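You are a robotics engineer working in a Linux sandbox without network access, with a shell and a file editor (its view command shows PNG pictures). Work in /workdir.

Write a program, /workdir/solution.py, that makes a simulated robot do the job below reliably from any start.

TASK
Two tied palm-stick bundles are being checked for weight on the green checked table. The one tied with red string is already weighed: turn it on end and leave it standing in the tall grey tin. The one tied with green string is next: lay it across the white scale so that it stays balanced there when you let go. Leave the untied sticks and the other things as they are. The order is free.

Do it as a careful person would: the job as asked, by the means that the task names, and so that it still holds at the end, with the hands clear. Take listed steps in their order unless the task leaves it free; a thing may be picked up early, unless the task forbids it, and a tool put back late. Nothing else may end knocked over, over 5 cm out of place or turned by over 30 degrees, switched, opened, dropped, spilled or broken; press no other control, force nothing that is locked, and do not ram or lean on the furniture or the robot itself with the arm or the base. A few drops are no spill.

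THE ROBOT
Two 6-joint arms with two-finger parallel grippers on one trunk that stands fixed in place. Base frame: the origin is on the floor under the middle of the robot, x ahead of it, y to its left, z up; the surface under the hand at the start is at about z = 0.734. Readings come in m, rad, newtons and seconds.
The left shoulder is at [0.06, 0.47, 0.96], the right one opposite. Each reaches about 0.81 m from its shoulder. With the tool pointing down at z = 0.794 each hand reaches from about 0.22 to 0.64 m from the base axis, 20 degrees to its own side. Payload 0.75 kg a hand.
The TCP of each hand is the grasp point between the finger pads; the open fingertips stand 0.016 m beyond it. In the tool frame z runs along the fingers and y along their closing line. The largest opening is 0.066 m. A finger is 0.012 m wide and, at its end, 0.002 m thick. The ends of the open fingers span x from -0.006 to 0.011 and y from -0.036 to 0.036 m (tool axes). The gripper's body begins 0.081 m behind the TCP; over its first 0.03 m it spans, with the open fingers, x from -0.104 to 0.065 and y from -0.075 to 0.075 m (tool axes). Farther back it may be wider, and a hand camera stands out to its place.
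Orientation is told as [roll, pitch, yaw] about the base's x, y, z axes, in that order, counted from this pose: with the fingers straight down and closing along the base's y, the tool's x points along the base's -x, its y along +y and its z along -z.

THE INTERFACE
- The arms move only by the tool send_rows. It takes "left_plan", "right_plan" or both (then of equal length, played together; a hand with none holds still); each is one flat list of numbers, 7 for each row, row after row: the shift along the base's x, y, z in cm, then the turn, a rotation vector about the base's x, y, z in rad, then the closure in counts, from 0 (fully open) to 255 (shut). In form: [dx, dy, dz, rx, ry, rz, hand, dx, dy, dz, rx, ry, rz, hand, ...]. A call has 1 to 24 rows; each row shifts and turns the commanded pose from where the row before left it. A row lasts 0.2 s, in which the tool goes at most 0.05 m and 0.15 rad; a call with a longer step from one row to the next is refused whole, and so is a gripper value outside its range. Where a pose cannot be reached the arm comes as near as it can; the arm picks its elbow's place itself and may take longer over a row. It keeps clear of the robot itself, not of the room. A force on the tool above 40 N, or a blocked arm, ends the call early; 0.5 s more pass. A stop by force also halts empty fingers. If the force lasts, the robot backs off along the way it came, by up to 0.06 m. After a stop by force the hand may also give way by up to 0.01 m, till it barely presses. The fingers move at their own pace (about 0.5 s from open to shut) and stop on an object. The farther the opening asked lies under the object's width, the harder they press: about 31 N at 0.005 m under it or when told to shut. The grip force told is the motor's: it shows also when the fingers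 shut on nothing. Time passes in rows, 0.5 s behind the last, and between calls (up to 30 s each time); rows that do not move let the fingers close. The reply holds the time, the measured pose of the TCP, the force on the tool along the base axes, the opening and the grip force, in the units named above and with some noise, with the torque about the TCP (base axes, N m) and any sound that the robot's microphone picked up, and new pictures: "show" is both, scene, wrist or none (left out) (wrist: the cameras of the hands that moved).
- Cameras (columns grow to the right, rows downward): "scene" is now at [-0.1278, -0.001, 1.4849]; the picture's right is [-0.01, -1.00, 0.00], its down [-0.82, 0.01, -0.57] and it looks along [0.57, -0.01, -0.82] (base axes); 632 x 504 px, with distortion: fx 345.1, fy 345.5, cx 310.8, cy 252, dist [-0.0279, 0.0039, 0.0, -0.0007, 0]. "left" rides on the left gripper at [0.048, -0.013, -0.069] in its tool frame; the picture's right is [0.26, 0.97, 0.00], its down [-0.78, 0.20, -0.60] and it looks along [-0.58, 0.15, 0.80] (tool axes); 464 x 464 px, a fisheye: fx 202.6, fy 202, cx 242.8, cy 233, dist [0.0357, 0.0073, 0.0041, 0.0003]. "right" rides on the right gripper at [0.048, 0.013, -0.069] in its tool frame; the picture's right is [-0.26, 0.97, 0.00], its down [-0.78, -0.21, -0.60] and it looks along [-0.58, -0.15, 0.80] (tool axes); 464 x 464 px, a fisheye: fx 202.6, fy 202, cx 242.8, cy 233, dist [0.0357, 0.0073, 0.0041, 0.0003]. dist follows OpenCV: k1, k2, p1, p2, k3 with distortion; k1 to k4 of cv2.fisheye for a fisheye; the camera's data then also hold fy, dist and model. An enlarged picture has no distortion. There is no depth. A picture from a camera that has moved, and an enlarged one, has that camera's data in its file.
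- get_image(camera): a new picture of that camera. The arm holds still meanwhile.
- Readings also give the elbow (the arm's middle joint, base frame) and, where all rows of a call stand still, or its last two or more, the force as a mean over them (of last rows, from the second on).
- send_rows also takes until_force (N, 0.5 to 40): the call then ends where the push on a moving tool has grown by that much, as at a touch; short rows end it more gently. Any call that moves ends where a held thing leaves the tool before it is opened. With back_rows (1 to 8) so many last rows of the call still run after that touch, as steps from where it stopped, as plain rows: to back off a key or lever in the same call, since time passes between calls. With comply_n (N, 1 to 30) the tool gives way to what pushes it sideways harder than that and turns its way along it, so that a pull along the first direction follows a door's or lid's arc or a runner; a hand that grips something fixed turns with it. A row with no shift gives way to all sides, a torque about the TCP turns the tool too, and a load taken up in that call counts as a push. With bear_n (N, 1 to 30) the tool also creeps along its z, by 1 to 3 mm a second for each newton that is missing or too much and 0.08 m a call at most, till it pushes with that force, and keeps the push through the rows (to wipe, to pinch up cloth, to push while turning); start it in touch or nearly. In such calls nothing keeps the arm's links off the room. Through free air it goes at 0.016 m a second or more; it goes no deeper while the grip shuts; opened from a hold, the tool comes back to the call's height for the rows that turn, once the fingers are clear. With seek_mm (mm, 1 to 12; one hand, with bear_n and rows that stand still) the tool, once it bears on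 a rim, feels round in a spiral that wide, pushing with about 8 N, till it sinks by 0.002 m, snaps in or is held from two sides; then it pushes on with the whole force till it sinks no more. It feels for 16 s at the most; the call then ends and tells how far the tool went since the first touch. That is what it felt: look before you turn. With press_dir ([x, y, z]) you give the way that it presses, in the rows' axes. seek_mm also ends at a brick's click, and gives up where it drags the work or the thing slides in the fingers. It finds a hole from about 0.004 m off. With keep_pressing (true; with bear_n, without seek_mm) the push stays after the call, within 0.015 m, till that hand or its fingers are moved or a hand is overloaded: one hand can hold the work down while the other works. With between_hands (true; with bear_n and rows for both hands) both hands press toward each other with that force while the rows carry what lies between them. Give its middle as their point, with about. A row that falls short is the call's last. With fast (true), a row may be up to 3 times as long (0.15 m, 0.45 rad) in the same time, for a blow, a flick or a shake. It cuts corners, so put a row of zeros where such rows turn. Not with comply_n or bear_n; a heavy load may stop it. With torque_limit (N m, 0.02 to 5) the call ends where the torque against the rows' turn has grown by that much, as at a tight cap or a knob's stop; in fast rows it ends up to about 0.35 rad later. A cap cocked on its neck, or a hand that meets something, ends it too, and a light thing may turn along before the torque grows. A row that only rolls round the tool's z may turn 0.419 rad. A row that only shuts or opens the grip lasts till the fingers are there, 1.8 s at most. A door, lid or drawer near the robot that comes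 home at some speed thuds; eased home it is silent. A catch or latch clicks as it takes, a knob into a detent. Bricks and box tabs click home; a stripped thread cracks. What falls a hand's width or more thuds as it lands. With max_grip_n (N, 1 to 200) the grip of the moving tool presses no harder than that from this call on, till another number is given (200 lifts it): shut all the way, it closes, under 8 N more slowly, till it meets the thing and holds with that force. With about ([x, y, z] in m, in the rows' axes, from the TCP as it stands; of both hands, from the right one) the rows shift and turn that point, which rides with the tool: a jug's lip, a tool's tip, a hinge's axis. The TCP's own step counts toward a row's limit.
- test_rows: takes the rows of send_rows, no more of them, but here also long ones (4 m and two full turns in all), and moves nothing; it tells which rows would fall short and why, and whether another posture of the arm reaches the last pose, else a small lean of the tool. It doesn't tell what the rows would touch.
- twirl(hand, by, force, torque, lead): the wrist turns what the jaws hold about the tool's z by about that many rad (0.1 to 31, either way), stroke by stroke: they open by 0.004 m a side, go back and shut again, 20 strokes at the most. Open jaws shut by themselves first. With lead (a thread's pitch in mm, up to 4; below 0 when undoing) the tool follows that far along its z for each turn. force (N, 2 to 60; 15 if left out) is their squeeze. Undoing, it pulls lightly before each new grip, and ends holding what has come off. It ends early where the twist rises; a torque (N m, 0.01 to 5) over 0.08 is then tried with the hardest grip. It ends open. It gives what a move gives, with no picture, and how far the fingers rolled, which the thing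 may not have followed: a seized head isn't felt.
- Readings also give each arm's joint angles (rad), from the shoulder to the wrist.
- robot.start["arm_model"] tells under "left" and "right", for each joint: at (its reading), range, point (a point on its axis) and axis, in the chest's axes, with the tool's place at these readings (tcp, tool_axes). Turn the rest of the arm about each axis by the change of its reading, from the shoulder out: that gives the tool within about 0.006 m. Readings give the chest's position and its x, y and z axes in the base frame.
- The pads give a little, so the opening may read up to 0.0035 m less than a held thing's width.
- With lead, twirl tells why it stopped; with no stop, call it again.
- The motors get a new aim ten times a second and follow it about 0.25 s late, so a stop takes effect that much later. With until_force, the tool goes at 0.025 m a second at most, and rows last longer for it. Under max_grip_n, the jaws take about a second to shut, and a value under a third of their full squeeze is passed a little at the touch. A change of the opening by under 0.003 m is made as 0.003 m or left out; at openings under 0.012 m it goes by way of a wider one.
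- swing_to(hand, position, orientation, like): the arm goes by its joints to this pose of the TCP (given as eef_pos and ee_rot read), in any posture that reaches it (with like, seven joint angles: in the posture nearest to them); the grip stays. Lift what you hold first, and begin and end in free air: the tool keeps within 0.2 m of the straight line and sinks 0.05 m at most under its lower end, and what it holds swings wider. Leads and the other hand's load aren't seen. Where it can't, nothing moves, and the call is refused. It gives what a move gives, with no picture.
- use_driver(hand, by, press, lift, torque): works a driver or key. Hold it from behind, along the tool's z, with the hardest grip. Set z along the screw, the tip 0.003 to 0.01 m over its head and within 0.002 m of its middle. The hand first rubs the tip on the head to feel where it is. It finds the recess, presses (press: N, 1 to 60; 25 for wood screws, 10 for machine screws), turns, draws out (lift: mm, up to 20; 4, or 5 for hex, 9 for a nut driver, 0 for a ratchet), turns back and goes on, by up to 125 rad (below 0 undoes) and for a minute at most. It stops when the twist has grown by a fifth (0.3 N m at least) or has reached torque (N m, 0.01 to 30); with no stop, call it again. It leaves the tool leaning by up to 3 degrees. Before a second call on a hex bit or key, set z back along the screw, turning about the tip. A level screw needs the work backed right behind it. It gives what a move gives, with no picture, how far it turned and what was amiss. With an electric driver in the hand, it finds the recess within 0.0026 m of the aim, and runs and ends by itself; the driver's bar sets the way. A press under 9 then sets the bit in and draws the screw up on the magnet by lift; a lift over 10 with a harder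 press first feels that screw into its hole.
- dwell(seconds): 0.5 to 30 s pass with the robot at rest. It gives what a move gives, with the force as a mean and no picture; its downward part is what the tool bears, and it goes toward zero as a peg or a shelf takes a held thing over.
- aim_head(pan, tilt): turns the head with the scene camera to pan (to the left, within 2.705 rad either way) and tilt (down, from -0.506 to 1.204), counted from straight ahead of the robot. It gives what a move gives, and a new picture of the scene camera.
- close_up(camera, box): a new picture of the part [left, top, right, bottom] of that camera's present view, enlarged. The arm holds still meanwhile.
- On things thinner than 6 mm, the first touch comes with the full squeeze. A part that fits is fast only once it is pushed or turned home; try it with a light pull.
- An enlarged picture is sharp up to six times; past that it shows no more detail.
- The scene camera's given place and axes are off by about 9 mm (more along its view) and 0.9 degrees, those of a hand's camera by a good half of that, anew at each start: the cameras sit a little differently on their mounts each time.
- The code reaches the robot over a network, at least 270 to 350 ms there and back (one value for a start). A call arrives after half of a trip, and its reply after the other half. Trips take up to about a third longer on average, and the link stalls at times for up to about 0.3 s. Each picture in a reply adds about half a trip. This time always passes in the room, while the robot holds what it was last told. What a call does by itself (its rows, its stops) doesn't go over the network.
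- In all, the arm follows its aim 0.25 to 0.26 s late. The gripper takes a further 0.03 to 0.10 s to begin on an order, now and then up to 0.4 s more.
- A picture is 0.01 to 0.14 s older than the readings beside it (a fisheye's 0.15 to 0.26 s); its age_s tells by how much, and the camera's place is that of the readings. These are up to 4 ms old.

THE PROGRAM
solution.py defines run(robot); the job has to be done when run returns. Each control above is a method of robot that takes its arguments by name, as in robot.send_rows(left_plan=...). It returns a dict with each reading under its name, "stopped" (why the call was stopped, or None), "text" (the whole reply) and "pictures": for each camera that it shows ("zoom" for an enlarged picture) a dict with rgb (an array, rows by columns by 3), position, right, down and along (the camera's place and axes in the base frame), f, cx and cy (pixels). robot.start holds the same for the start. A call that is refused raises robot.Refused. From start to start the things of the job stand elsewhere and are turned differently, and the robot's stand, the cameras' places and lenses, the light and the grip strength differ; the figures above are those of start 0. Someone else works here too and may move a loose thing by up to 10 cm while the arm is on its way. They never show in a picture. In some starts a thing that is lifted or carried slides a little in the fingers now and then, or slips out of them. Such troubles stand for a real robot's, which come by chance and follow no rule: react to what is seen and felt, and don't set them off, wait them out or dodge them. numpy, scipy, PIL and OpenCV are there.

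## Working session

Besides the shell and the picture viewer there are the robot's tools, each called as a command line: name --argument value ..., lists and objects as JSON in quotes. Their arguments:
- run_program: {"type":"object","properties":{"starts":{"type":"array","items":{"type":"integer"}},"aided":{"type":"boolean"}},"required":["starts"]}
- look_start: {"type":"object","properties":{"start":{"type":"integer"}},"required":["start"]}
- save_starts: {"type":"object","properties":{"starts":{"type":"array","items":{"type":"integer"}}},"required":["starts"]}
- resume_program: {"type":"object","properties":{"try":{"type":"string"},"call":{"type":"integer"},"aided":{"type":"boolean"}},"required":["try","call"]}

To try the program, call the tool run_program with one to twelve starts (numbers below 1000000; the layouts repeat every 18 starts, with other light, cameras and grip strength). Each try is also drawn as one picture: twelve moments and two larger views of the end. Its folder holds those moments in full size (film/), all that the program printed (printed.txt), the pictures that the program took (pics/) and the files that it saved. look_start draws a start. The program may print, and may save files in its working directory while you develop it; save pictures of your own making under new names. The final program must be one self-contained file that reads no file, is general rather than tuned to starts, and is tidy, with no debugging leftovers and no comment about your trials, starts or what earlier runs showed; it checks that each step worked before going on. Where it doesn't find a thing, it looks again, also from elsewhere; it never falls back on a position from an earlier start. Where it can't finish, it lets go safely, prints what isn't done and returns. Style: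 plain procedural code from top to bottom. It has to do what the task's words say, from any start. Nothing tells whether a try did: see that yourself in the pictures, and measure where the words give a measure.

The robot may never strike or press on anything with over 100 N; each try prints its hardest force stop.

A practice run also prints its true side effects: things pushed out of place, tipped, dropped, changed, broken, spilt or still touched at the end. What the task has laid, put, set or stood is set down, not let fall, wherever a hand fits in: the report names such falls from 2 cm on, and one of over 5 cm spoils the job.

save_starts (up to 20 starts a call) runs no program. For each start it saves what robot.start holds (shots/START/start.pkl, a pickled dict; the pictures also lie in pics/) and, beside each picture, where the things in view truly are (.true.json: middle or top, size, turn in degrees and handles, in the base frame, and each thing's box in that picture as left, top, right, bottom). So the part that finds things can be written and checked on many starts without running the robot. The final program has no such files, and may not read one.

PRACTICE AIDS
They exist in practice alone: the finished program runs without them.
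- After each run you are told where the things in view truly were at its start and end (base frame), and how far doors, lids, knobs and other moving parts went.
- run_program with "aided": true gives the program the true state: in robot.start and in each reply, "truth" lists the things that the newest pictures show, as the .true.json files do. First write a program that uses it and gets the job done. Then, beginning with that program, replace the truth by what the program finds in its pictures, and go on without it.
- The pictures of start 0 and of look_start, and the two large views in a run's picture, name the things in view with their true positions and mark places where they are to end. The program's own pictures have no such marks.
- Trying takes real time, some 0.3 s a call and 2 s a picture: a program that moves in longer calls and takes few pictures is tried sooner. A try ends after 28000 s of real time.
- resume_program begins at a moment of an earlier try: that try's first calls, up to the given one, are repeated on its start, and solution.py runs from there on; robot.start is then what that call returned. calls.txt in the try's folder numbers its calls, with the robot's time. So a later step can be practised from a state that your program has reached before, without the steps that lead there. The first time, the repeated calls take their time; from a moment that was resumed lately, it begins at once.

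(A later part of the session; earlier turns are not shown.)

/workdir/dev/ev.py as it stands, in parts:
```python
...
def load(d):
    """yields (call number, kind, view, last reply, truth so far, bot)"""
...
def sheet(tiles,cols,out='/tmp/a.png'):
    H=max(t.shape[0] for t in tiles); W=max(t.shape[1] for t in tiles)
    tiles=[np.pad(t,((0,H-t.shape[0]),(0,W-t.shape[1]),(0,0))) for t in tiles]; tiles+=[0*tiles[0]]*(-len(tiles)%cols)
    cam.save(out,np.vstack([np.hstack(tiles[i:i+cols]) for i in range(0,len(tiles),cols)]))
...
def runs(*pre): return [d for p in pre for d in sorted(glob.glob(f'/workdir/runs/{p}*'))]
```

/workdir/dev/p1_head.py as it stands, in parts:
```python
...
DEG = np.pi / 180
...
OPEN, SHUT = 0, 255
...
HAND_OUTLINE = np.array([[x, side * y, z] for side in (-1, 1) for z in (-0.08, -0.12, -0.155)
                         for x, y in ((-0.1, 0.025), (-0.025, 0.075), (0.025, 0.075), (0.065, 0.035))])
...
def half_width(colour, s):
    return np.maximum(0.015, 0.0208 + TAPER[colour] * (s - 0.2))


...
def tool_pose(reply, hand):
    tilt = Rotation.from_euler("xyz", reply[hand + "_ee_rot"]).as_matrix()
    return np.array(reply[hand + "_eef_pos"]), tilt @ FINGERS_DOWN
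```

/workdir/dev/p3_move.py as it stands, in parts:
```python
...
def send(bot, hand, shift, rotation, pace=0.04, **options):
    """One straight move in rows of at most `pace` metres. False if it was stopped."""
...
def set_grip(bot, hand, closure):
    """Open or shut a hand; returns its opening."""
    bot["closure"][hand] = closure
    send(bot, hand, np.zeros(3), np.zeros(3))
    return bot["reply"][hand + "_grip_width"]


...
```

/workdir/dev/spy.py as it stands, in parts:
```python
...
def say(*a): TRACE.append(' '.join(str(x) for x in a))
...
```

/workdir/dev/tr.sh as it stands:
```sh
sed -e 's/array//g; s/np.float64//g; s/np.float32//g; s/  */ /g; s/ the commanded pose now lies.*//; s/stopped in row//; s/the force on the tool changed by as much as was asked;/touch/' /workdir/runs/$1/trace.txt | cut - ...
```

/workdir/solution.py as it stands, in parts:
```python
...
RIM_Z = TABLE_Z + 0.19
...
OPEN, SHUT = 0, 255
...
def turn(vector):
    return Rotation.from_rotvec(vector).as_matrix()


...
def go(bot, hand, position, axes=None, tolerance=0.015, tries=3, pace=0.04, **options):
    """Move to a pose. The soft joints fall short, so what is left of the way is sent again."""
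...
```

```bash
cd /workdir; sh dev/tr.sh 010_start4 165 | grep -n "" | sed -n '30,135p' | cut -d: -f2- | grep -v "left t"
```

```text
#27 drift [ 0.011 -0.008 0. ] 0.587
#29 sight (([0.564, 0.035, 0.775]), (2.7))
#29 drift [ 0.007 -0.003 0. ] 0.581
#31 sight (([0.559, 0.038, 0.775]), (2.8))
#31 drift [0.002 0. 0. ] 0.575
#36 gripped 0.0503 [0.2429 0.0005 0.0046]
 TRUE red-tied stick bundle [0.574, 0.048, 0.775] -90.0 1 [0.754, 0.796]
#53 survey head s(([0.504, 0.034, 0.758]), 0) t[ 0.6536 -0.1712 0.9345] r(([0.218, 0.016, 0.775]), 0) g(([0.273, 0.207, 0.757]), 10) sFalse [0.96 0.95 0. ]
#53 stand [0.2459 0.2513 0.1794]
 #54 right t 90.8 to [0.23 0.006 1.13 ] err [-1 -4 -4] [-0.6 0.1 0.1] F [ -6 -24 -15] w 0.066 q [ 1.3 0.41 0.79 -0.2 1.7 -1.87]
 #55 right t 92.8 to [0.38 0.006 0.991] err [-2 -1 -2] [-0.7 0.1 -0.3] F [-13 -22 -6] w 0.066 q [ 1.03 0.6 0.96 -0.13 1.32 -2.07]
#56 sight (([0.472, 0.029, 0.774]), (-5.7))
#56 drift [0.008 0.014 0. ] 0.591
 #57 right t 94.8 to [0.427 0.02 0.891] err [-1 -1 1] [0.3 0. 0.2] F [-10 -15 0] w 0.066 q [ 0.97 0.81 0.9 -0.14 1.16 -2.01]
#58 sight (([0.476, 0.027, 0.774]), (-6.1))
#58 drift [0.012 0.011 0. ] 0.591
 #60 right t 98.2 to [0.409 0.013 0.937] err [ 3 1 -23] F [17 25 -1] w 0.066 q [ 0.99 0.76 0.92 -0.15 1.21 -2. ]
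 #61 right t 99.4 to [0.409 0.013 0.937] err [-1 -3 -6] F [ 0 -1 -9] w 0.066 q [ 0.99 0.74 0.89 -0.15 1.27 -2. ]
 #62 right t 100.6 to [0.392 0.013 0.98 ] err [0 4 0] F [ 1 -1 -9] w 0.066 q [ 1.02 0.73 0.75 -0.15 1.42 -2. ]
 #63 right t 102.7 to [0.23 0.018 1.13 ] err [ 9 0 21] [ 2.2 -1.7 0.1] F [ -2 -11 -6] w 0.066 q [ 1.31 0.66 0.27 -0.24 1.96 -1.84]
 #64 right t 103.8 to [0.23 0.018 1.13 ] err [ 2 5 -18] [-2.1 0.5 0. ] F [ 8 33 16] w 0.066 q [ 1.31 0.62 0.48 -0.22 1.88 -1.8 ]
 #65 right t 106.5 to [ 0.23 -0.33 1.13] err [ 2 -2 22] [ 2. -0.1 -0.8] F [8 7 9] w 0.066 q [ 0.65 -0.42 1.68 0.03 1.86 -2.47]
 #66 right t 107.5 to [ 0.23 -0.33 1.13] err [-1 -3 0] [0.2 0.8 0.1] F [10 6 10] w 0.066 q [ 0.67 -0.43 1.76 0.01 1.82 -2.47]
#68 survey head s(([0.516, 0.046, 0.758]), 0) t[ 0.6658 -0.16 0.9345] r(([0.23 , 0.029, 0.775]), -2) g(([0.286, 0.218, 0.757]), 10) sFalse [0.97 0.95 0. ]
#68 stand [0.2435 0.2793 0.2347]
 #69 right t 113.0 to [0.23 0.01 1.13] err [-3 -5 -4] [-0.3 -0.5 0. ] F [ -5 -22 -14] w 0.066 q [ 1.32 0.36 0.89 -0.23 1.6 -1.8 ]
 #70 right t 115.1 to [0.389 0.01 0.993] err [-4 -1 1] [-0.6 -0.1 -0.4] F [-12 -20 -5] w 0.066 q [ 1.02 0.58 0.99 -0.14 1.25 -2.03]
#71 sight (([0.468, 0.03 , 0.774]), (-5.7))
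#71 drift [-0.005 0.007 0. ] 0.577
 #72 right t 117.1 to [0.423 0.018 0.893] err [-1 2 1] [0.3 0.4 0.3] F [ -6 -10 1] w 0.066 q [ 0.98 0.75 1.01 -0.15 1.04 -1.99]
#73 sight (([0.474, 0.027, 0.774]), (-6.2))
#73 drift [0. 0.004 0. ] 0.578
 #74 right t 119.0 to [0.454 0.014 0.828] err [ 0 -1 -4] [ 0.1 -0.2 -0.1] F [-16 -20 2] w 0.066 q [ 0.93 0.89 1. -0.16 0.92 -2. ]
#75 sight (([0.475, 0.024, 0.773]), (-6.9))
#75 drift [0.002 0.001 0. ] 0.577
 #76 right t 121.2 to [0.475 0.022 0.795] err [1 0 0] F [-20 -25 2] w 0.066 q [ 0.91 1.02 0.83 -0.15 0.94 -2.03]
 #77 right t 124.4 to [0.475 0.022 0.783] err [ 2 1 -2] F [ -8 -10 8] w 0.066 q [ 0.9 1.05 0.83 -0.15 0.91 -2.03]
#78 gripped 0.0515 [ 0.2455 -0.0007 0.0073]
 TRUE red-tied stick bundle [0.479, 0.029, 0.774] -91.0 1 [0.754, 0.794]
 #79 right t 128.2 to [0.457 0.023 0.88 ] err [ -2 -7 -40] F [ -1 -1 -10] w 0.0515 q [ 0.93 0.93 0.85 -0.14 1.08 -2.03]
 #80 right t 129.7 to [0.457 0.023 0.88 ] err [ 3 4 14] F [ -9 -14 -7] w 0.0515 q [ 0.93 0.92 0.68 -0.14 1.23 -2.04]
 #81 STOPPED  1 (right hand): the force on the tool passed its limit at 40 N (the readings are from after the stop); the commanded pose is now the measured one
 #81 right t 131.2 to [0.457 0.023 0.88 ] err [-2 0 -9] F [7 9 1] w 0.0515 q [ 0.93 0.92 0.76 -0.14 1.17 -2.03]
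#82 held 0.92 s 0.250 pitch 17.6 yaw 0.7
 TRUE red-tied stick bundle [0.458, 0.028, 0.864] -92.0 3 [0.842, 0.886]
 TRUE tall stick tin [0.664, -0.153, 0.835] -66.0 0 [0.74, 0.93]
 #83 right t 133.3 to [0.397 0.013 0.98 ] err [ 3 3 -22] F [ 4 5 -7] w 0.0515 q [ 1.01 0.72 0.84 -0.15 1.33 -1.98]
 #84 right t 136.8 to [ 0.565 -0.085 1.251] err [ 2 4 24] [-1.5 -0.1 2.9] F [-16 -18 -7] w 0.0508 q [ 0.86 0.51 1.07 -2.17 0.9 -1.19]
 #85 right t 137.8 to [ 0.565 -0.085 1.251] err [ 1 -2 8] [ 0.2 -1. 0.3] F [3 2 5] w 0.0508 q [ 0.86 0.54 1.1 -2.19 0.98 -1.15]
#86 held 0.99 s 0.250 pitch 21.1 yaw -0.1
 TRUE red-tied stick bundle [0.559, -0.071, 1.27] -95.0 98 [1.026, 1.515]
 TRUE tall stick tin [0.664, -0.153, 0.835] -66.0 0 [0.74, 0.93]
#86 tin [ 0.6455 -0.1293 0.9353] 0.66
 #87 right t 139.9 to [ 0.597 -0.129 1.236] err [-2 1 0] [0.2 0.4 0.2] F [3 2 5] w 0.0508 q [ 0.78 0.56 1.14 -2.25 1.06 -1.05]
 #88 right t 141.1 to [ 0.596 -0.129 1.206] err [ 0 -1 1] [-0. -0.1 -0. ] F [4 1 6] w 0.0508 q [ 0.78 0.59 1.21 -2.29 1.12 -0.97]
#89 held 0.95 s 0.252 pitch 20.7 yaw -0.1
 TRUE red-tied stick bundle [0.59, -0.112, 1.219] -99.0 100 [0.976, 1.462]
 TRUE tall stick tin [0.664, -0.153, 0.835] -66.0 0 [0.74, 0.93]
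#89 tin [ 0.6612 -0.1424 0.9196] 0.92
 #90 right t 143.4 to [ 0.62 -0.142 1.139] err [ 0 0 -1] [-0.1 -0.4 -0.1] F [4 2 4] w 0.0503 q [ 0.73 0.7 1.25 -2.37 1.19 -0.82]
#91 tin [ 0.6652 -0.1513 0.9195] 0.77
 TRUE red-tied stick bundle [0.615, -0.123, 1.15] -96.0 100 [0.907, 1.393]
 TRUE tall stick tin [0.664, -0.153, 0.835] -66.0 0 [0.74, 0.93]
#91 up [0. 0.]
 #92 right t 145.7 to [ 0.622 -0.151 1.06 ] err [ 0 -1 -1] [-0.2 0.1 -0.1] F [3 2 5] w 0.0503 q [ 0.71 0.81 1.32 -2.42 1.31 -0.68]
#93 tin [ 0.6684 -0.1605 0.9199] 0.99
 TRUE red-tied stick bundle [0.617, -0.131, 1.071] -95.0 99 [0.827, 1.314]
 TRUE tall stick tin [0.664, -0.153, 0.835] -66.0 0 [0.74, 0.93]
#93 up [ 2.3 -5.7]
 #94 right t 147.4 to [ 0.628 -0.17 1.03 ] err [-1 1 2] [0. 0. 0.2] F [4 4 3] w 0.0502 q [ 0.7 0.83 1.34 -2.37 1.33 -0.57]
#95 tin [ 0.6674 -0.1626 0.9234] 0.99
 TRUE red-tied stick bundle [0.623, -0.15, 1.048] -95.0 97 [0.806, 1.291]
 TRUE tall stick tin [0.664, -0.153, 0.835] -66.0 0 [0.74, 0.93]
#95 up [ 1.2 -5.7]
 #96 right t 149.4 to [ 0.624 -0.167 1.013] err [ 2 -3 -2] F [ 1 -2 4] w 0.0498 q [ 0.7 0.87 1.35 -2.37 1.36 -0.55]
 #97 right t 152.6 to [ 0.624 -0.167 0.993] err [ 1 -5 -19] F [-14 -13 6] w 0.0498 q [ 0.7 0.95 1.34 -2.37 1.4 -0.51]
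 #98 right t 155.9 to [ 0.624 -0.167 0.993] err [ 0 -5 -23] F [-12 -11 8] w 0.0498 q [ 0.7 0.96 1.33 -2.38 1.42 -0.5 ]
 #100 right t 159.4 to [ 0.526 -0.156 0.967] err [ 2 1 -18] F [ 12 12 -13] w 0.0658 q [ 0.87 0.87 1.63 -2.26 1.62 -0.45]
 #101 right t 160.9 to [ 0.526 -0.156 0.967] err [-1 0 2] F [ 11 11 -12] w 0.0658 q [ 0.87 0.82 1.66 -2.26 1.61 -0.46]
 #102 right t 163.5 to [ 0.23 -0.156 1.13 ] err [ 1 6 10] [-1. -1.4 0.3] F [ 1 -1 -9] w 0.0658 q [ 1.59 0.19 2.08 -1.85 1.97 -0.89]
 #103 right t 167.5 to [ 0.23 -0.33 1.13] err [-5 -7 11] [-1.8 0. -2.7] F [ -8 -6 -12] w 0.0658 q [ 0.7 -0.44 1.72 -0.02 1.87 -2.4 ]
#105 survey head s(([0.516, 0.046, 0.758]), 0) tNone rNone g(([0.286, 0.219, 0.757]), 10) sFalse [1.16 0.29 0. ]
#107 survey head s(([0.516, 0.046, 0.758]), 0) tNone rNone g(([0.286, 0.219, 0.757]), 10) sFalse [0. 0.4 0. ]
#109 survey head s(([0.516, 0.046, 0.758]), 0) tNone rNone g(([0.286, 0.219, 0.757]), 10) sFalse [0. 0.27 0. ]
 #110 right t 178.0 to [ 0.26 -0.15 1.1 ] err [ 1 -1 3] [-0.1 0.8 0.1] F [-1 1 7] w 0.0658 q [ 1.45 -0.12 1.84 -0.96 1.38 -1.52]
#111 survey right s(([0.516, 0.046, 0.758]), 0) tNone rNone g(([0.286, 0.219, 0.757]), 10) sFalse [0. 0.41 0. ]
 #112 right t 180.4 to [ 0.23 -0.151 1.13 ] err [ 2 4 -10] [-1.6 -0.6 0.3] F [ 1 -6 -8] w 0.0658 q [ 1.54 -0.11 1.78 -0.96 1.5 -1.53]
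```

View /workdir/runs/010_start4/film.png

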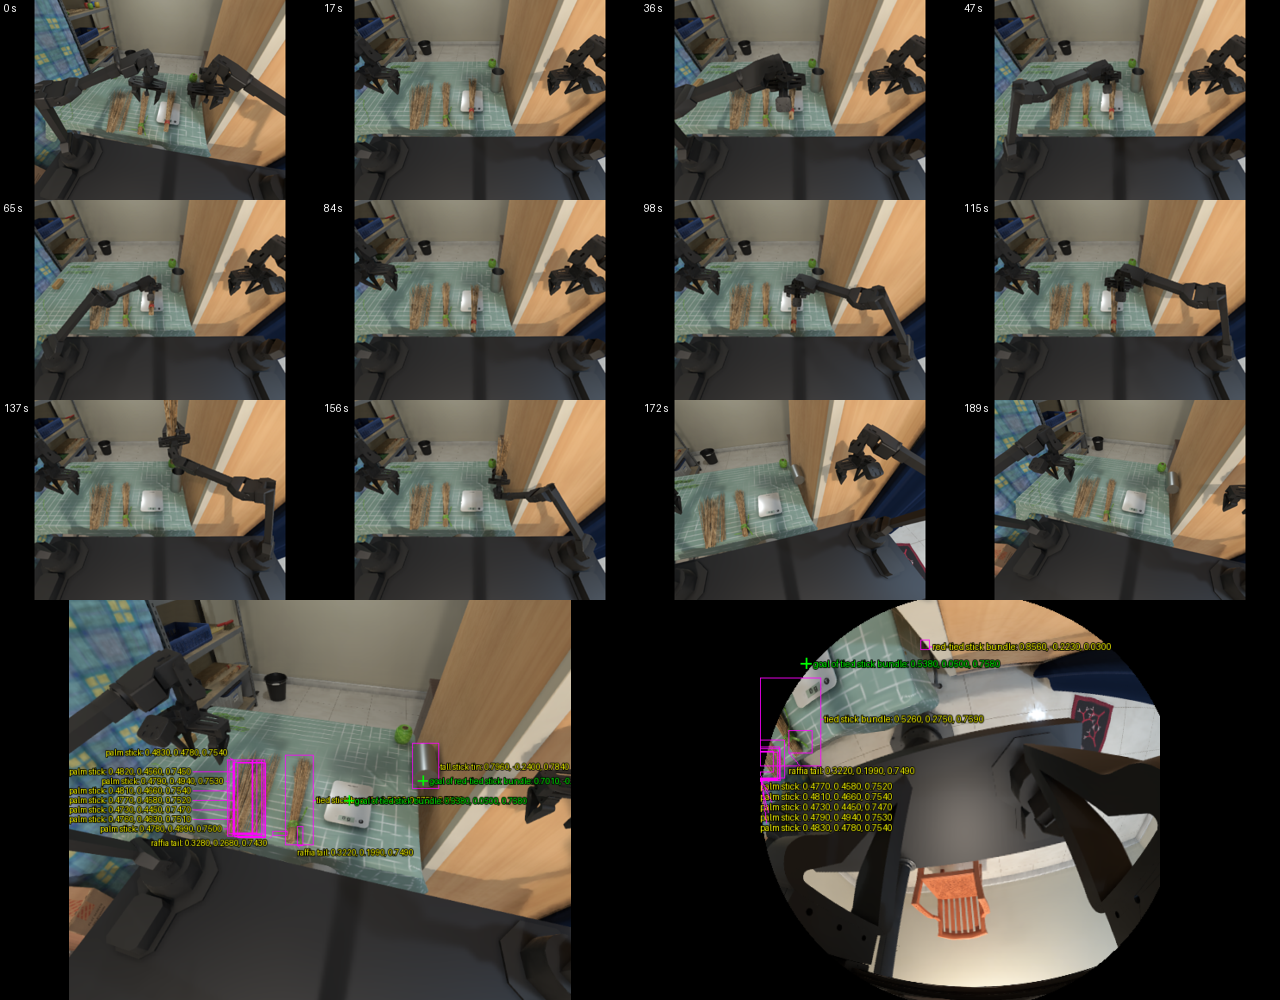

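```bash
cd /workdir; sed -n '93,104p' runs/010_start4/calls.txt | cut -c1-220; cp solution.py dev/sol_010.py; cat dev/p1_head.py dev/p2_see.py dev/p3_move.py dev/p4_plan.py dev/p5_do.py > /tmp/base.py; cat > /tmp/probe.py <<'EOF'

def run(robot):
    bot = {"robot": robot, "reply": robot.start, "closure": {"left": 0, "right": 255}}
    def look():
        r = robot.close_up(camera="scene", box=[340, 90, 520, 270])
        robot.get_image(camera="right")
        for t in r.get("truth", []):
            if t["name"] in ("red-tied stick bundle", "tall stick tin"): say("   TRUE", t["name"], t["centre"], t["yaw"], t["tilt"], t["foot_top_z"])
        say(np.round(bot["reply"]["right_eef_pos"], 3), np.round(bot["reply"]["right_ee_rot"], 3))
    bot["reply"] = robot.dwell(seconds=0.5); look()
    set_grip(bot, "right", OPEN); look()
    bot["reply"] = robot.dwell(seconds=1.0); look()
    here, axes = tool_pose(bot["reply"], "right")
    for k in range(4):
        send(bot, "right", -0.02 * axes[:, 2] * [1, 1, 0], np.zeros(3), 0.015); look()
EOF
cat /tmp/base.py /tmp/probe.py dev/spy.py > solution.py
```

```text
93 146.0 s get_image
94 147.4 s send_rows
95 147.8 s get_image
96 149.4 s send_rows
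97 152.6 s send_rows
98 155.9 s send_rows
99 157.2 s send_rows
100 159.4 s send_rows
101 160.9 s send_rows
102 163.5 s send_rows
103 167.5 s send_rows
104 168.8 s aim_head
```

resume_program --try "010_start4" --call 98 --aided true

```text
start 4: the program ran to its end; ended at 173 s after 21 calls; force stops 1, the hardest at 40 N; side effects: stick tin tipped; bundle on the floor; stick tin was pushed out of place; picture: runs/011_start4/film.png
truly, at the start (base frame, m): red-tied stick bundle middle [0.574, 0.05, 0.775], turned -90.0 degrees; tall stick tin middle [0.664, -0.153, 0.835], turned -66.0 degrees; tied stick bundle middle [0.526, 0.275, 0.759], turned -81.0 degrees; bundle scale pan top [0.538, 0.05, 0.758], turned -90.0 degrees; raffia tail middle [0.322, 0.199, 0.749]; raffia tail middle [0.328, 0.268, 0.743]; bundle scale tare button middle [0.434, -0.005, 0.759], slid to -0.0 (shut 0.0, open 0.002); raffia tail middle [0.418, 0.213, 0.748]
truly, at the end (base frame, m): red-tied stick bundle middle [0.871, -0.267, 0.029], turned -3.0 degrees; tall stick tin middle [0.798, -0.24, 0.783], turned -93.0 degrees; tied stick bundle middle [0.526, 0.275, 0.759], turned -81.0 degrees; bundle scale pan top [0.538, 0.05, 0.758], turned -90.0 degrees; bundle scale tare button middle [0.434, -0.005, 0.759], slid to -0.0 (shut 0.0, open 0.002); bundle scale middle [0.52, 0.05, 0.749], turned -90.0 degrees; raffia tail middle [0.328, 0.268, 0.743]; palm stick middle [0.477, 0.458, 0.752], turned -81.0 degrees; palm stick middle [0.481, 0.466, 0.754], turned -80.0 degrees; raffia tail middle [0.322, 0.199, 0.749]; palm stick middle [0.473, 0.445, 0.747], turned -81.0 degrees; palm stick middle [0.479, 0.494, 0.753], turned -77.0 degrees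; palm stick middle [0.476, 0.463, 0.751], turned -82.0 degrees; raffia tail middle [0.418, 0.213, 0.748]; palm stick middle [0.483, 0.478, 0.754], turned -77.0 degrees; palm stick middle [0.482, 0.456, 0.745], turned -82.0 degrees
truly, parts that move: bundle scale tare button slides from 0 (shut) to 2 (open) mm: -0 at the start, -0 to -0 on the way, -0 at the end
```

```bash
cd /workdir; cat runs/011_start4/trace.txt; cd dev; python3 - <<'EOF'
from ev import *
L=pickle.load(open('/workdir/runs/011_start4/log.pkl','rb'))
a=[cv2.resize(r['pictures']['zoom']['rgb'],(400,400)) for n,k,r in L if n=='close_up'][:4]
b=[cv2.resize(r['pictures']['right']['rgb'],(400,400)) for n,k,r in L if n=='get_image'][:4]
sheet(a+b,4)
EOF
```

```text
   TRUE red-tied stick bundle [0.62, -0.152, 0.986] -95.0 96 [0.744, 1.229]
   TRUE tall stick tin [0.66, -0.155, 0.836] -70.0 1 [0.739, 0.933]
[ 0.624 -0.172  0.97 ] [-2.908  1.11   0.1  ]
   TRUE red-tied stick bundle [0.745, -0.165, 0.976] -92.0 63 [0.752, 1.201]
   TRUE tall stick tin [0.678, -0.159, 0.842] -70.0 9 [0.737, 0.947]
[ 0.624 -0.171  0.967] [-2.897  1.112  0.108]
   TRUE red-tied stick bundle [0.871, -0.267, 0.029] -3.0 90 [-0.025, 0.084]
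   TRUE tall stick tin [0.798, -0.24, 0.783] -93.0 90 [0.726, 0.839]
[ 0.624 -0.171  0.966] [-2.897  1.112  0.112]
   TRUE red-tied stick bundle [0.871, -0.267, 0.029] -3.0 90 [-0.025, 0.084]
   TRUE tall stick tin [0.798, -0.24, 0.783] -93.0 90 [0.726, 0.839]
[ 0.607 -0.168  0.95 ] [-2.939  1.133  0.073]
   TRUE red-tied stick bundle [0.871, -0.267, 0.029] -3.0 90 [-0.025, 0.084]
   TRUE tall stick tin [0.798, -0.24, 0.783] -93.0 90 [0.726, 0.839]
[ 0.59  -0.166  0.946] [-2.959  1.14   0.056]
   TRUE red-tied stick bundle [0.871, -0.267, 0.029] -3.0 90 [-0.025, 0.084]
   TRUE tall stick tin [0.798, -0.24, 0.783] -93.0 90 [0.726, 0.839]
[ 0.572 -0.162  0.946] [-2.959  1.138  0.056]
   TRUE red-tied stick bundle [0.871, -0.267, 0.029] -3.0 90 [-0.025, 0.084]
   TRUE tall stick tin [0.798, -0.24, 0.783] -93.0 90 [0.726, 0.839]
[ 0.555 -0.16   0.948] [-2.958  1.136  0.056]
```

View /tmp/a.png

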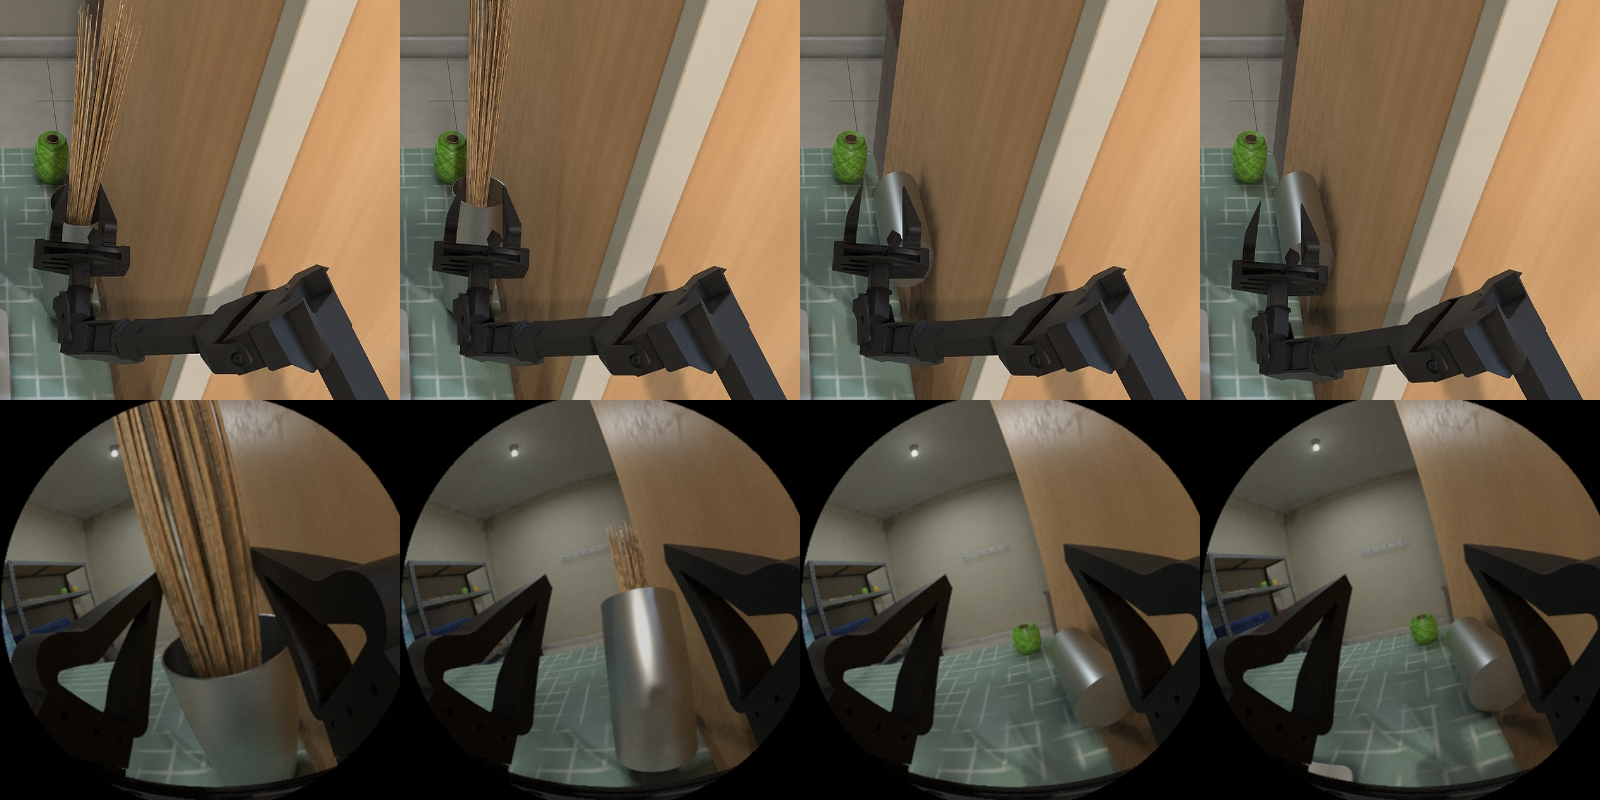

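```bash
cd /workdir/dev; cat > t14.py <<'EOF'
from ev import *
# planned against true lean and rim offset at each look inside the tin
for d in runs(*sys.argv[1].split(',')):
    L=pickle.load(open(d+'/log.pkl','rb')); T={}; out=''; T0=None
    for name,kw,r in L:
        if name=='note':
            if kw['tag']=='held': last=r[1]
            if kw['tag']=='tin': seen=r[0]
            if kw['tag']=='up':
                b=T['red-tied stick bundle']; t=T['tall stick tin']; c=np.array(b['centre']); lean=b['tilt']-90; az=(b['yaw']+90)*DEG
                u=np.array([np.cos(az),np.sin(az),0]); rim=c+(c[2]-0.93)*np.tan(lean*DEG)*u-t['centre']
                p=np.array(reply['right_eef_pos'])
                out+='\n   depth %.3f lean %2d rim x %5.1f (y at centre %5.1f) tin tilt %d | up %s hand-tin %s true c-tin %s'%(0.93-b['foot_top_z'][0],lean,rim[0]*1e3,(c[1]-t['centre'][1])*1e3,t['tilt'],r[0],((p-seen)*1e3).round(),((c-t['centre']-[0,0,.095])*1e3).round())
        else:
            if 'right_eef_pos' in r: reply=r
            for t in r.get('truth',[]): T[t['name']]=t
    b=T['red-tied stick bundle']; print(d[-12:],last,'END tilt',b['tilt'],(np.array(b['centre'])-T['tall stick tin']['centre']).round(3),out)
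EOF
python3 t14.py 010
```

```text
/010_start10 s 0.267 pitch -2.9 yaw -0.2 END tilt 98 [-0.039  0.008  0.15 ] 
   depth 0.050 lean  5 rim x -14.4 (y at centre -34.0) tin tilt 0 | up [0. 0.] hand-tin [-42. -11. 224.] true c-tin [-31. -34. 196.]
   depth 0.128 lean  4 rim x -25.1 (y at centre -24.0) tin tilt 0 | up [-1.5  5.7] hand-tin [-42. -10. 144.] true c-tin [-33. -24. 118.]
   depth 0.163 lean  7 rim x -25.6 (y at centre  -7.0) tin tilt 0 | up [-3.   5.7] hand-tin [-40.   2. 101.] true c-tin [-35.  -7.  80.]
/010_start12 s 0.252 pitch 2.4 yaw -1.2 END tilt 98 [-0.038  0.014  0.151] 
   depth 0.047 lean  5 rim x  -2.6 (y at centre  14.0) tin tilt 0 | up [0. 0.] hand-tin [-35.   5. 202.] true c-tin [-19.  14. 196.]
   depth 0.126 lean  5 rim x -14.3 (y at centre   3.0) tin tilt 0 | up [-3.2  0.9] hand-tin [-35.  -2. 121.] true c-tin [-24.   3. 117.]
   depth 0.158 lean  7 rim x -24.1 (y at centre   6.0) tin tilt 0 | up [-4.6  1.6] hand-tin [-41.  -1.  85.] true c-tin [-34.   6.  85.]
s/010_start2 s 0.252 pitch 0.1 yaw 0.4 END tilt 97 [-0.037 -0.008  0.15 ] 
   depth 0.022 lean 12 rim x -10.5 (y at centre  24.0) tin tilt 0 | up [0. 0.] hand-tin [-43.  10. 223.] true c-tin [-56.  24. 219.]
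   depth 0.103 lean 12 rim x -20.2 (y at centre  20.0) tin tilt 0 | up [ 2.8 -5.7] hand-tin [-42.  12. 144.] true c-tin [-49.  20. 138.]
   depth 0.134 lean  8 rim x -26.8 (y at centre  -1.0) tin tilt 0 | up [ 2.3 -5.7] hand-tin [-37.  -8. 111.] true c-tin [-42.  -1. 110.]
s/010_start4 s 0.252 pitch 20.7 yaw -0.1 END tilt 60 [ 0.06   0.017 -0.754] 
   depth 0.023 lean 10 rim x -10.4 (y at centre  30.0) tin tilt 0 | up [0. 0.] hand-tin [-46.  10. 218.] true c-tin [-49.  30. 220.]
   depth 0.103 lean  9 rim x -24.8 (y at centre  22.0) tin tilt 0 | up [ 2.3 -5.7] hand-tin [-46.   9. 139.] true c-tin [-47.  22. 141.]
   depth 0.124 lean  7 rim x -26.6 (y at centre   3.0) tin tilt 0 | up [ 1.2 -5.7] hand-tin [-40.  -7. 109.] true c-tin [-41.   3. 118.]
s/010_start6 s 0.270 pitch 2.6 yaw -0.6 END tilt 100 [-0.04  -0.005  0.15 ] 
   depth 0.039 lean  9 rim x -14.6 (y at centre -39.0) tin tilt 0 | up [0. 0.] hand-tin [-48. -10. 239.] true c-tin [-46. -39. 206.]
   depth 0.117 lean  9 rim x -25.5 (y at centre -29.0) tin tilt 0 | up [1.  5.7] hand-tin [-47. -13. 162.] true c-tin [-45. -29. 128.]
   depth 0.147 lean  9 rim x -25.9 (y at centre  -4.0) tin tilt 0 | up [1.  5.7] hand-tin [-45.  11. 124.] true c-tin [-41.  -4.  96.]
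s/010_start7 s 0.253 pitch 0.8 yaw -0.3 END tilt 99 [-0.04   0.002  0.15 ] 
   depth 0.026 lean 10 rim x -12.1 (y at centre  10.0) tin tilt 0 | up [0. 0.] hand-tin [-42.   7. 213.] true c-tin [-49.  10. 215.]
   depth 0.108 lean  9 rim x -25.3 (y at centre   5.0) tin tilt 0 | up [ 1.  -2.1] hand-tin [-41.   3. 132.] true c-tin [-46.   5. 134.]
   depth 0.140 lean  8 rim x -27.8 (y at centre  -2.0) tin tilt 0 | up [ 0.7 -2.7] hand-tin [-37.  -3. 104.] true c-tin [-42.  -2. 103.]
```

```bash
cd /workdir; cat > /tmp/probe.py <<'EOF'

def run(robot):
    bot = {"robot": robot, "reply": robot.start, "closure": {"left": 0, "right": 255}}
    def truth():
        T = {t["name"]: t for t in robot.get_image(camera="right")["truth"]}
        b, t = T["red-tied stick bundle"], T["tall stick tin"]
        c, lean = np.array(b["centre"]) - t["centre"], b["tilt"] - 90
        return lean, c[0] + (c[2] - 0.095) * np.tan(lean * DEG), c[1], b["foot_top_z"][0], t["tilt"], t["centre"], t["foot_top_z"]
    for lean, gap in CASES:
        for k in range(3):
            l, rim, y, foot, tilt, centre, _ = truth()
            here, axes = tool_pose(bot["reply"], "right")
            pivot = np.r_[here[0] + 0.01, here[1], RIM_Z]
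            R = turn(-(lean - l) * DEG * Y)
            want = -0.031 + max(gap, 0.003)
            go(bot, "right", pivot + R @ (here - pivot) + [want - rim, -y, 0.756 - foot], R @ axes, tolerance=0.003, tries=2, pace=0.015)
        here, axes = tool_pose(bot["reply"], "right")
        rows = {"right_plan": [0, 0, 0, 0, 0, 0, 255] * 12}
        bot["reply"] = robot.send_rows(**rows, bear_n=2, press_dir=[float(np.sin(lean * DEG)), 0, -float(np.cos(lean * DEG))])
        if gap < 0:
            go(bot, "right", tool_pose(bot["reply"], "right")[0] + (gap - 0.003) * X, tolerance=0.002, tries=3, pace=0.01)
        print("case", lean, gap, "before: lean %d rim %.3f y %.3f foot %.3f tin tilt %d %s %s" % truth())
        set_grip(bot, "right", OPEN)
        for k in range(3):
            try:
                r = truth()
            except KeyError:
                print("   lost"); return
            print("    lean %d rim %.3f y %.3f foot %.3f tin tilt %d %s %s" % r)
        if r[4] > 20:
            return
        robot.dwell(seconds=1.5)
        l, rim, y, *_ = truth()
        set_grip(bot, "right", SHUT)
        go(bot, "right", tool_pose(bot["reply"], "right")[0] + 0.012 * Z, tolerance=0.004)
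CASES = [(13, 0.005), (13, -0.006), (13, 0.010), (13, -0.012), (10, 0.008), (13, 0.015), (13, 0.02)]
EOF
cat /tmp/base.py /tmp/probe.py dev/spy.py > solution.py
```

```text
(no output)
```

resume_program --try "010_start7" --call 62 --aided true

```text
start 7: the program ran to its end; ended at 244 s after 132 calls; force stops 0; side effects: stick tin was pushed out of place; bundle is still touched; picture: runs/012_start7/film.png
truly, at the start (base frame, m): red-tied stick bundle middle [0.574, -0.05, 0.775], turned -90.0 degrees; tall stick tin middle [0.467, -0.257, 0.835], turned -72.0 degrees; tied stick bundle middle [0.526, 0.175, 0.759], turned -81.0 degrees; bundle scale pan top [0.538, -0.05, 0.758], turned -90.0 degrees; raffia tail middle [0.322, 0.099, 0.749]; raffia tail middle [0.328, 0.168, 0.743]; raffia tail middle [0.418, 0.113, 0.748]; bundle scale tare button middle [0.434, -0.105, 0.759], slid to -0.0 (shut 0.0, open 0.002)
truly, at the end (base frame, m): red-tied stick bundle middle [0.496, -0.234, 0.995], turned -17.0 degrees; tall stick tin middle [0.537, -0.221, 0.835], turned -55.0 degrees; tied stick bundle middle [0.526, 0.175, 0.759], turned -81.0 degrees; bundle scale pan top [0.538, -0.05, 0.758], turned -90.0 degrees; bundle scale tare button middle [0.434, -0.105, 0.759], slid to -0.0 (shut 0.0, open 0.002); bundle scale middle [0.52, -0.05, 0.749], turned -90.0 degrees; palm stick middle [0.479, 0.394, 0.753], turned -77.0 degrees; palm stick middle [0.477, 0.358, 0.752], turned -81.0 degrees; palm stick middle [0.481, 0.366, 0.754], turned -80.0 degrees; palm stick middle [0.478, 0.399, 0.75], turned -95.0 degrees; palm stick middle [0.483, 0.378, 0.754], turned -77.0 degrees; palm stick middle [0.468, 0.412, 0.745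], turned -76.0 degrees; palm stick middle [0.471, 0.415, 0.749], turned -72.0 degrees; palm stick middle [0.476, 0.363, 0.751], turned -82.0 degrees; palm stick middle [0.488, 0.374, 0.75], turned -81.0 degrees; palm stick middle [0.473, 0.345, 0.747], turned -81.0 degrees
truly, parts that move: bundle scale tare button slides from 0 (shut) to 2 (open) mm: -0 at the start, -0 to -0 on the way, -0 at the end
0.000 foot 0.741 tin tilt 0 [0.467, -0.257, 0.835] [0.74, 0.93]
    lean 18 rim -0.031 y 0.000 foot 0.741 tin tilt 0 [0.467, -0.257, 0.835] [0.74, 0.93]
    lean 18 rim -0.031 y 0.000 foot 0.741 tin tilt 0 [0.467, -0.257, 0.835] [0.74, 0.93]
case 13 -0.006 before: lean 13 rim -0.035 y -0.002 foot 0.747 tin tilt 3 [0.463, -0.258, 0.837] [0.74, 0.935]
    lean 19 rim -0.031 y 0.004 foot 0.743 tin tilt 0 [0.467, -0.257, 0.835] [0.74, 0.93]
    lean 19 rim -0.031 y 0.004 foot 0.743 tin tilt 0 [0.467, -0.257, 0.835] [0.74, 0.93]
    lean 19 rim -0.031 y 0.004 foot 0.743 tin tilt 0 [0.467, -0.257, 0.835] [0.74, 0.93]
case 13 0.01 before: lean 14 rim -0.018 y 0.001 foot 0.752 tin tilt 0 [0.467, -0.257, 0.835] [0.74, 0.93]
    lean 19 rim -0.032 y 0.002 foot 0.742 tin tilt 1 [0.466, -0.257, 0.836] [0.74, 0.931]
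    lean 18 rim -0.031 y 0.001 foot 0.741 tin tilt 0 [0.467, -0.257, 0.835] [0.74, 0.93]
    lean 18 rim -0.031 y 0.001 foot 0.741 tin tilt 0 [0.467, -0.257, 0.835] [0.74, 0.93]
case 13 -0.012 before: lean 13 rim -0.036 y 0.001 foot 0.755 tin tilt 3 [0.462, -0.259, 0.837] [0.74, 0.935]
    lean 19 rim -0.031 y 0.005 foot 0.744 tin tilt 0 [0.467, -0.257, 0.835] [0.74, 0.93]
    lean 19 rim -0.030 y 0.005 foot 0.744 tin tilt 0 [0.467, -0.257, 0.835] [0.74, 0.93]
    lean 19 rim -0.030 y 0.005 foot 0.744 tin tilt 0 [0.467, -0.257, 0.835] [0.74, 0.93]
case 10 0.008 before: lean 11 rim -0.019 y 0.003 foot 0.754 tin tilt 0 [0.468, -0.261, 0.835] [0.74, 0.931]
    lean 11 rim -0.025 y 0.003 foot 0.743 tin tilt 0 [0.468, -0.261, 0.835] [0.74, 0.931]
    lean 12 rim -0.024 y 0.003 foot 0.743 tin tilt 0 [0.468, -0.261, 0.835] [0.74, 0.931]
    lean 11 rim -0.027 y 0.009 foot 0.740 tin tilt 0 [0.468, -0.261, 0.835] [0.74, 0.931]
case 13 0.015 before: lean 8 rim -0.032 y -0.003 foot 0.737 tin tilt 1 [0.483, -0.249, 0.836] [0.74, 0.932]
    lean 9 rim -0.028 y -0.007 foot 0.736 tin tilt 0 [0.485, -0.249, 0.835] [0.74, 0.93]
    lean 9 rim -0.028 y -0.007 foot 0.736 tin tilt 0 [0.485, -0.249, 0.835] [0.74, 0.93]
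    lean 9 rim -0.028 y -0.007 foot 0.736 tin tilt 0 [0.485, -0.249, 0.835] [0.74, 0.93]
case 13 0.02 before: lean 10 rim -0.035 y -0.008 foot 0.754 tin tilt 1 [0.533, -0.224, 0.836] [0.74, 0.931]
    lean 17 rim -0.026 y -0.019 foot 0.740 tin tilt 0 [0.534, -0.224, 0.835] [0.74, 0.93]
    lean 17 rim -0.026 y -0.019 foot 0.740 tin tilt 0 [0.534, -0.224, 0.835] [0.74, 0.93]
    lean 17 rim -0.026 y -0.019 foot 0.740 tin tilt 0 [0.534, -0.224, 0.835] [0.74, 0.93]
```

```bash
cd /workdir; grep -n "up \|tin " runs/010_start7/trace.txt | grep -v TRUE | cut -c1-100
```

```text
61:#49 tin [ 0.4597 -0.2585  0.9231] 0.98
68:#53 tin [ 0.4633 -0.2586  0.9271] 0.99
70:#55 tin [ 0.4644 -0.2627  0.9277] 0.99
73:#55 up [0. 0.]
75:#57 tin [ 0.4658 -0.2657  0.929 ] 1.0
78:#57 up [ 1.  -2.1]
80:#59 tin [ 0.4657 -0.2679  0.9285] 0.95
83:#59 up [ 0.7 -2.7]
```

```bash
cd /workdir/dev; cat > t15.py <<'EOF'
from ev import *
# clearance of the right arm from a bundle that leans 19 degrees in the tin, after it was let go
def seg(a,b,n=25): return np.linspace(a,b,n)
for d in runs(*sys.argv[1].split(',')):
    L=pickle.load(open(d+'/log.pkl','rb')); T={}; n=0; ups=0; rows=[]; prev=None; free=False
    for name,kw,r in L:
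        if name=='note':
            ups+=kw['tag']=='up'; continue
        n+=name!='start'
        for t in r.get('truth',[]): T[t['name']]=t
        if ups>=3 and 'right_eef_pos' in r:
            if r['right_grip_width']>0.06 and not free: free=n
            if free and n>free:
                tin=np.r_[T['tall stick tin']['centre'][:2],0.93]; p,ax=tool_pose(r,'right'); e=np.array(r['right_elbow']); w=p-0.2*ax[:,2]
                res=[]
                for az in (-25,0,25):
                    u=turn(az*DEG*Z)@-X; h=np.linspace(0,0.27,28)[:,None]
                    B=tin+0.031*u+h*(Z+np.tan(19*DEG)*u); side=np.cross(Z,u); hw=half_width('red',0.197+h/0.945)
                    B=np.vstack([B+k*hw*side for k in (-1,0,1)])
                    dist=lambda P:np.linalg.norm(P[:,None]-B,axis=-1).min()-0.012
                    cam_=np.array([[x,y,z] for x in (0.065,0.085) for y in (-0.01,0.035) for z in (-0.05,-0.09)])
                    res.append([dist(seg(e,w)),dist(seg(w,p-0.1*ax[:,2])),dist(p+np.vstack([HAND_OUTLINE,cam_])@ax.T)])
                rows.append((n,p.round(2),e.round(2),np.array(res)))
    print(d[-12:],tin)
    for k,nm in enumerate(('forearm axis','wrist axis','hand')):
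        b=min(rows,key=lambda r:r[3][:,k].min()); print('  ',nm,'#%d'%b[0],b[1],'elbow',b[2],b[3][:,k])
EOF
python3 t15.py 010_start2,010_start10,010_start7,010_start12
```

```text
s/010_start2 [ 0.485 -0.268  0.93 ]
   forearm axis #135 [ 0.45 -0.09  0.98] elbow [ 0.22 -0.31  1.16] [0.028 0.041 0.074]
   wrist axis #135 [ 0.45 -0.09  0.98] elbow [ 0.22 -0.31  1.16] [0.083 0.136 0.172]
   hand #135 [ 0.45 -0.09  0.98] elbow [ 0.22 -0.31  1.16] [0.013 0.057 0.093]
/010_start10 [ 0.545 -0.264  0.93 ]
   forearm axis #164 [ 0.46 -0.1   0.98] elbow [ 0.22 -0.31  1.17] [0.053 0.068 0.103]
   wrist axis #164 [ 0.46 -0.1   0.98] elbow [ 0.22 -0.31  1.17] [0.064 0.11  0.156]
   hand #164 [ 0.46 -0.1   0.98] elbow [ 0.22 -0.31  1.17] [-0.002  0.043  0.08 ]
s/010_start7 [ 0.467 -0.257  0.93 ]
   forearm axis #66 [ 0.23 -0.33  1.14] elbow [ 0.01 -0.52  1.26] [0.183 0.169 0.171]
   wrist axis #89 [ 0.23 -0.33  1.14] elbow [ 0.01 -0.51  1.26] [0.132 0.112 0.116]
   hand #71 [ 0.23 -0.33  1.14] elbow [ 0.01 -0.52  1.26] [0.059 0.027 0.032]
/010_start12 [ 0.479 -0.218  0.93 ]
   forearm axis #85 [ 0.22 -0.33  1.14] elbow [ 0.   -0.52  1.26] [0.216 0.194 0.197]
   wrist axis #106 [ 0.23 -0.33  1.14] elbow [ 0.01 -0.52  1.26] [0.172 0.143 0.148]
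   hand #106 [ 0.23 -0.33  1.14] elbow [ 0.01 -0.52  1.26] [0.101 0.067 0.064]
```

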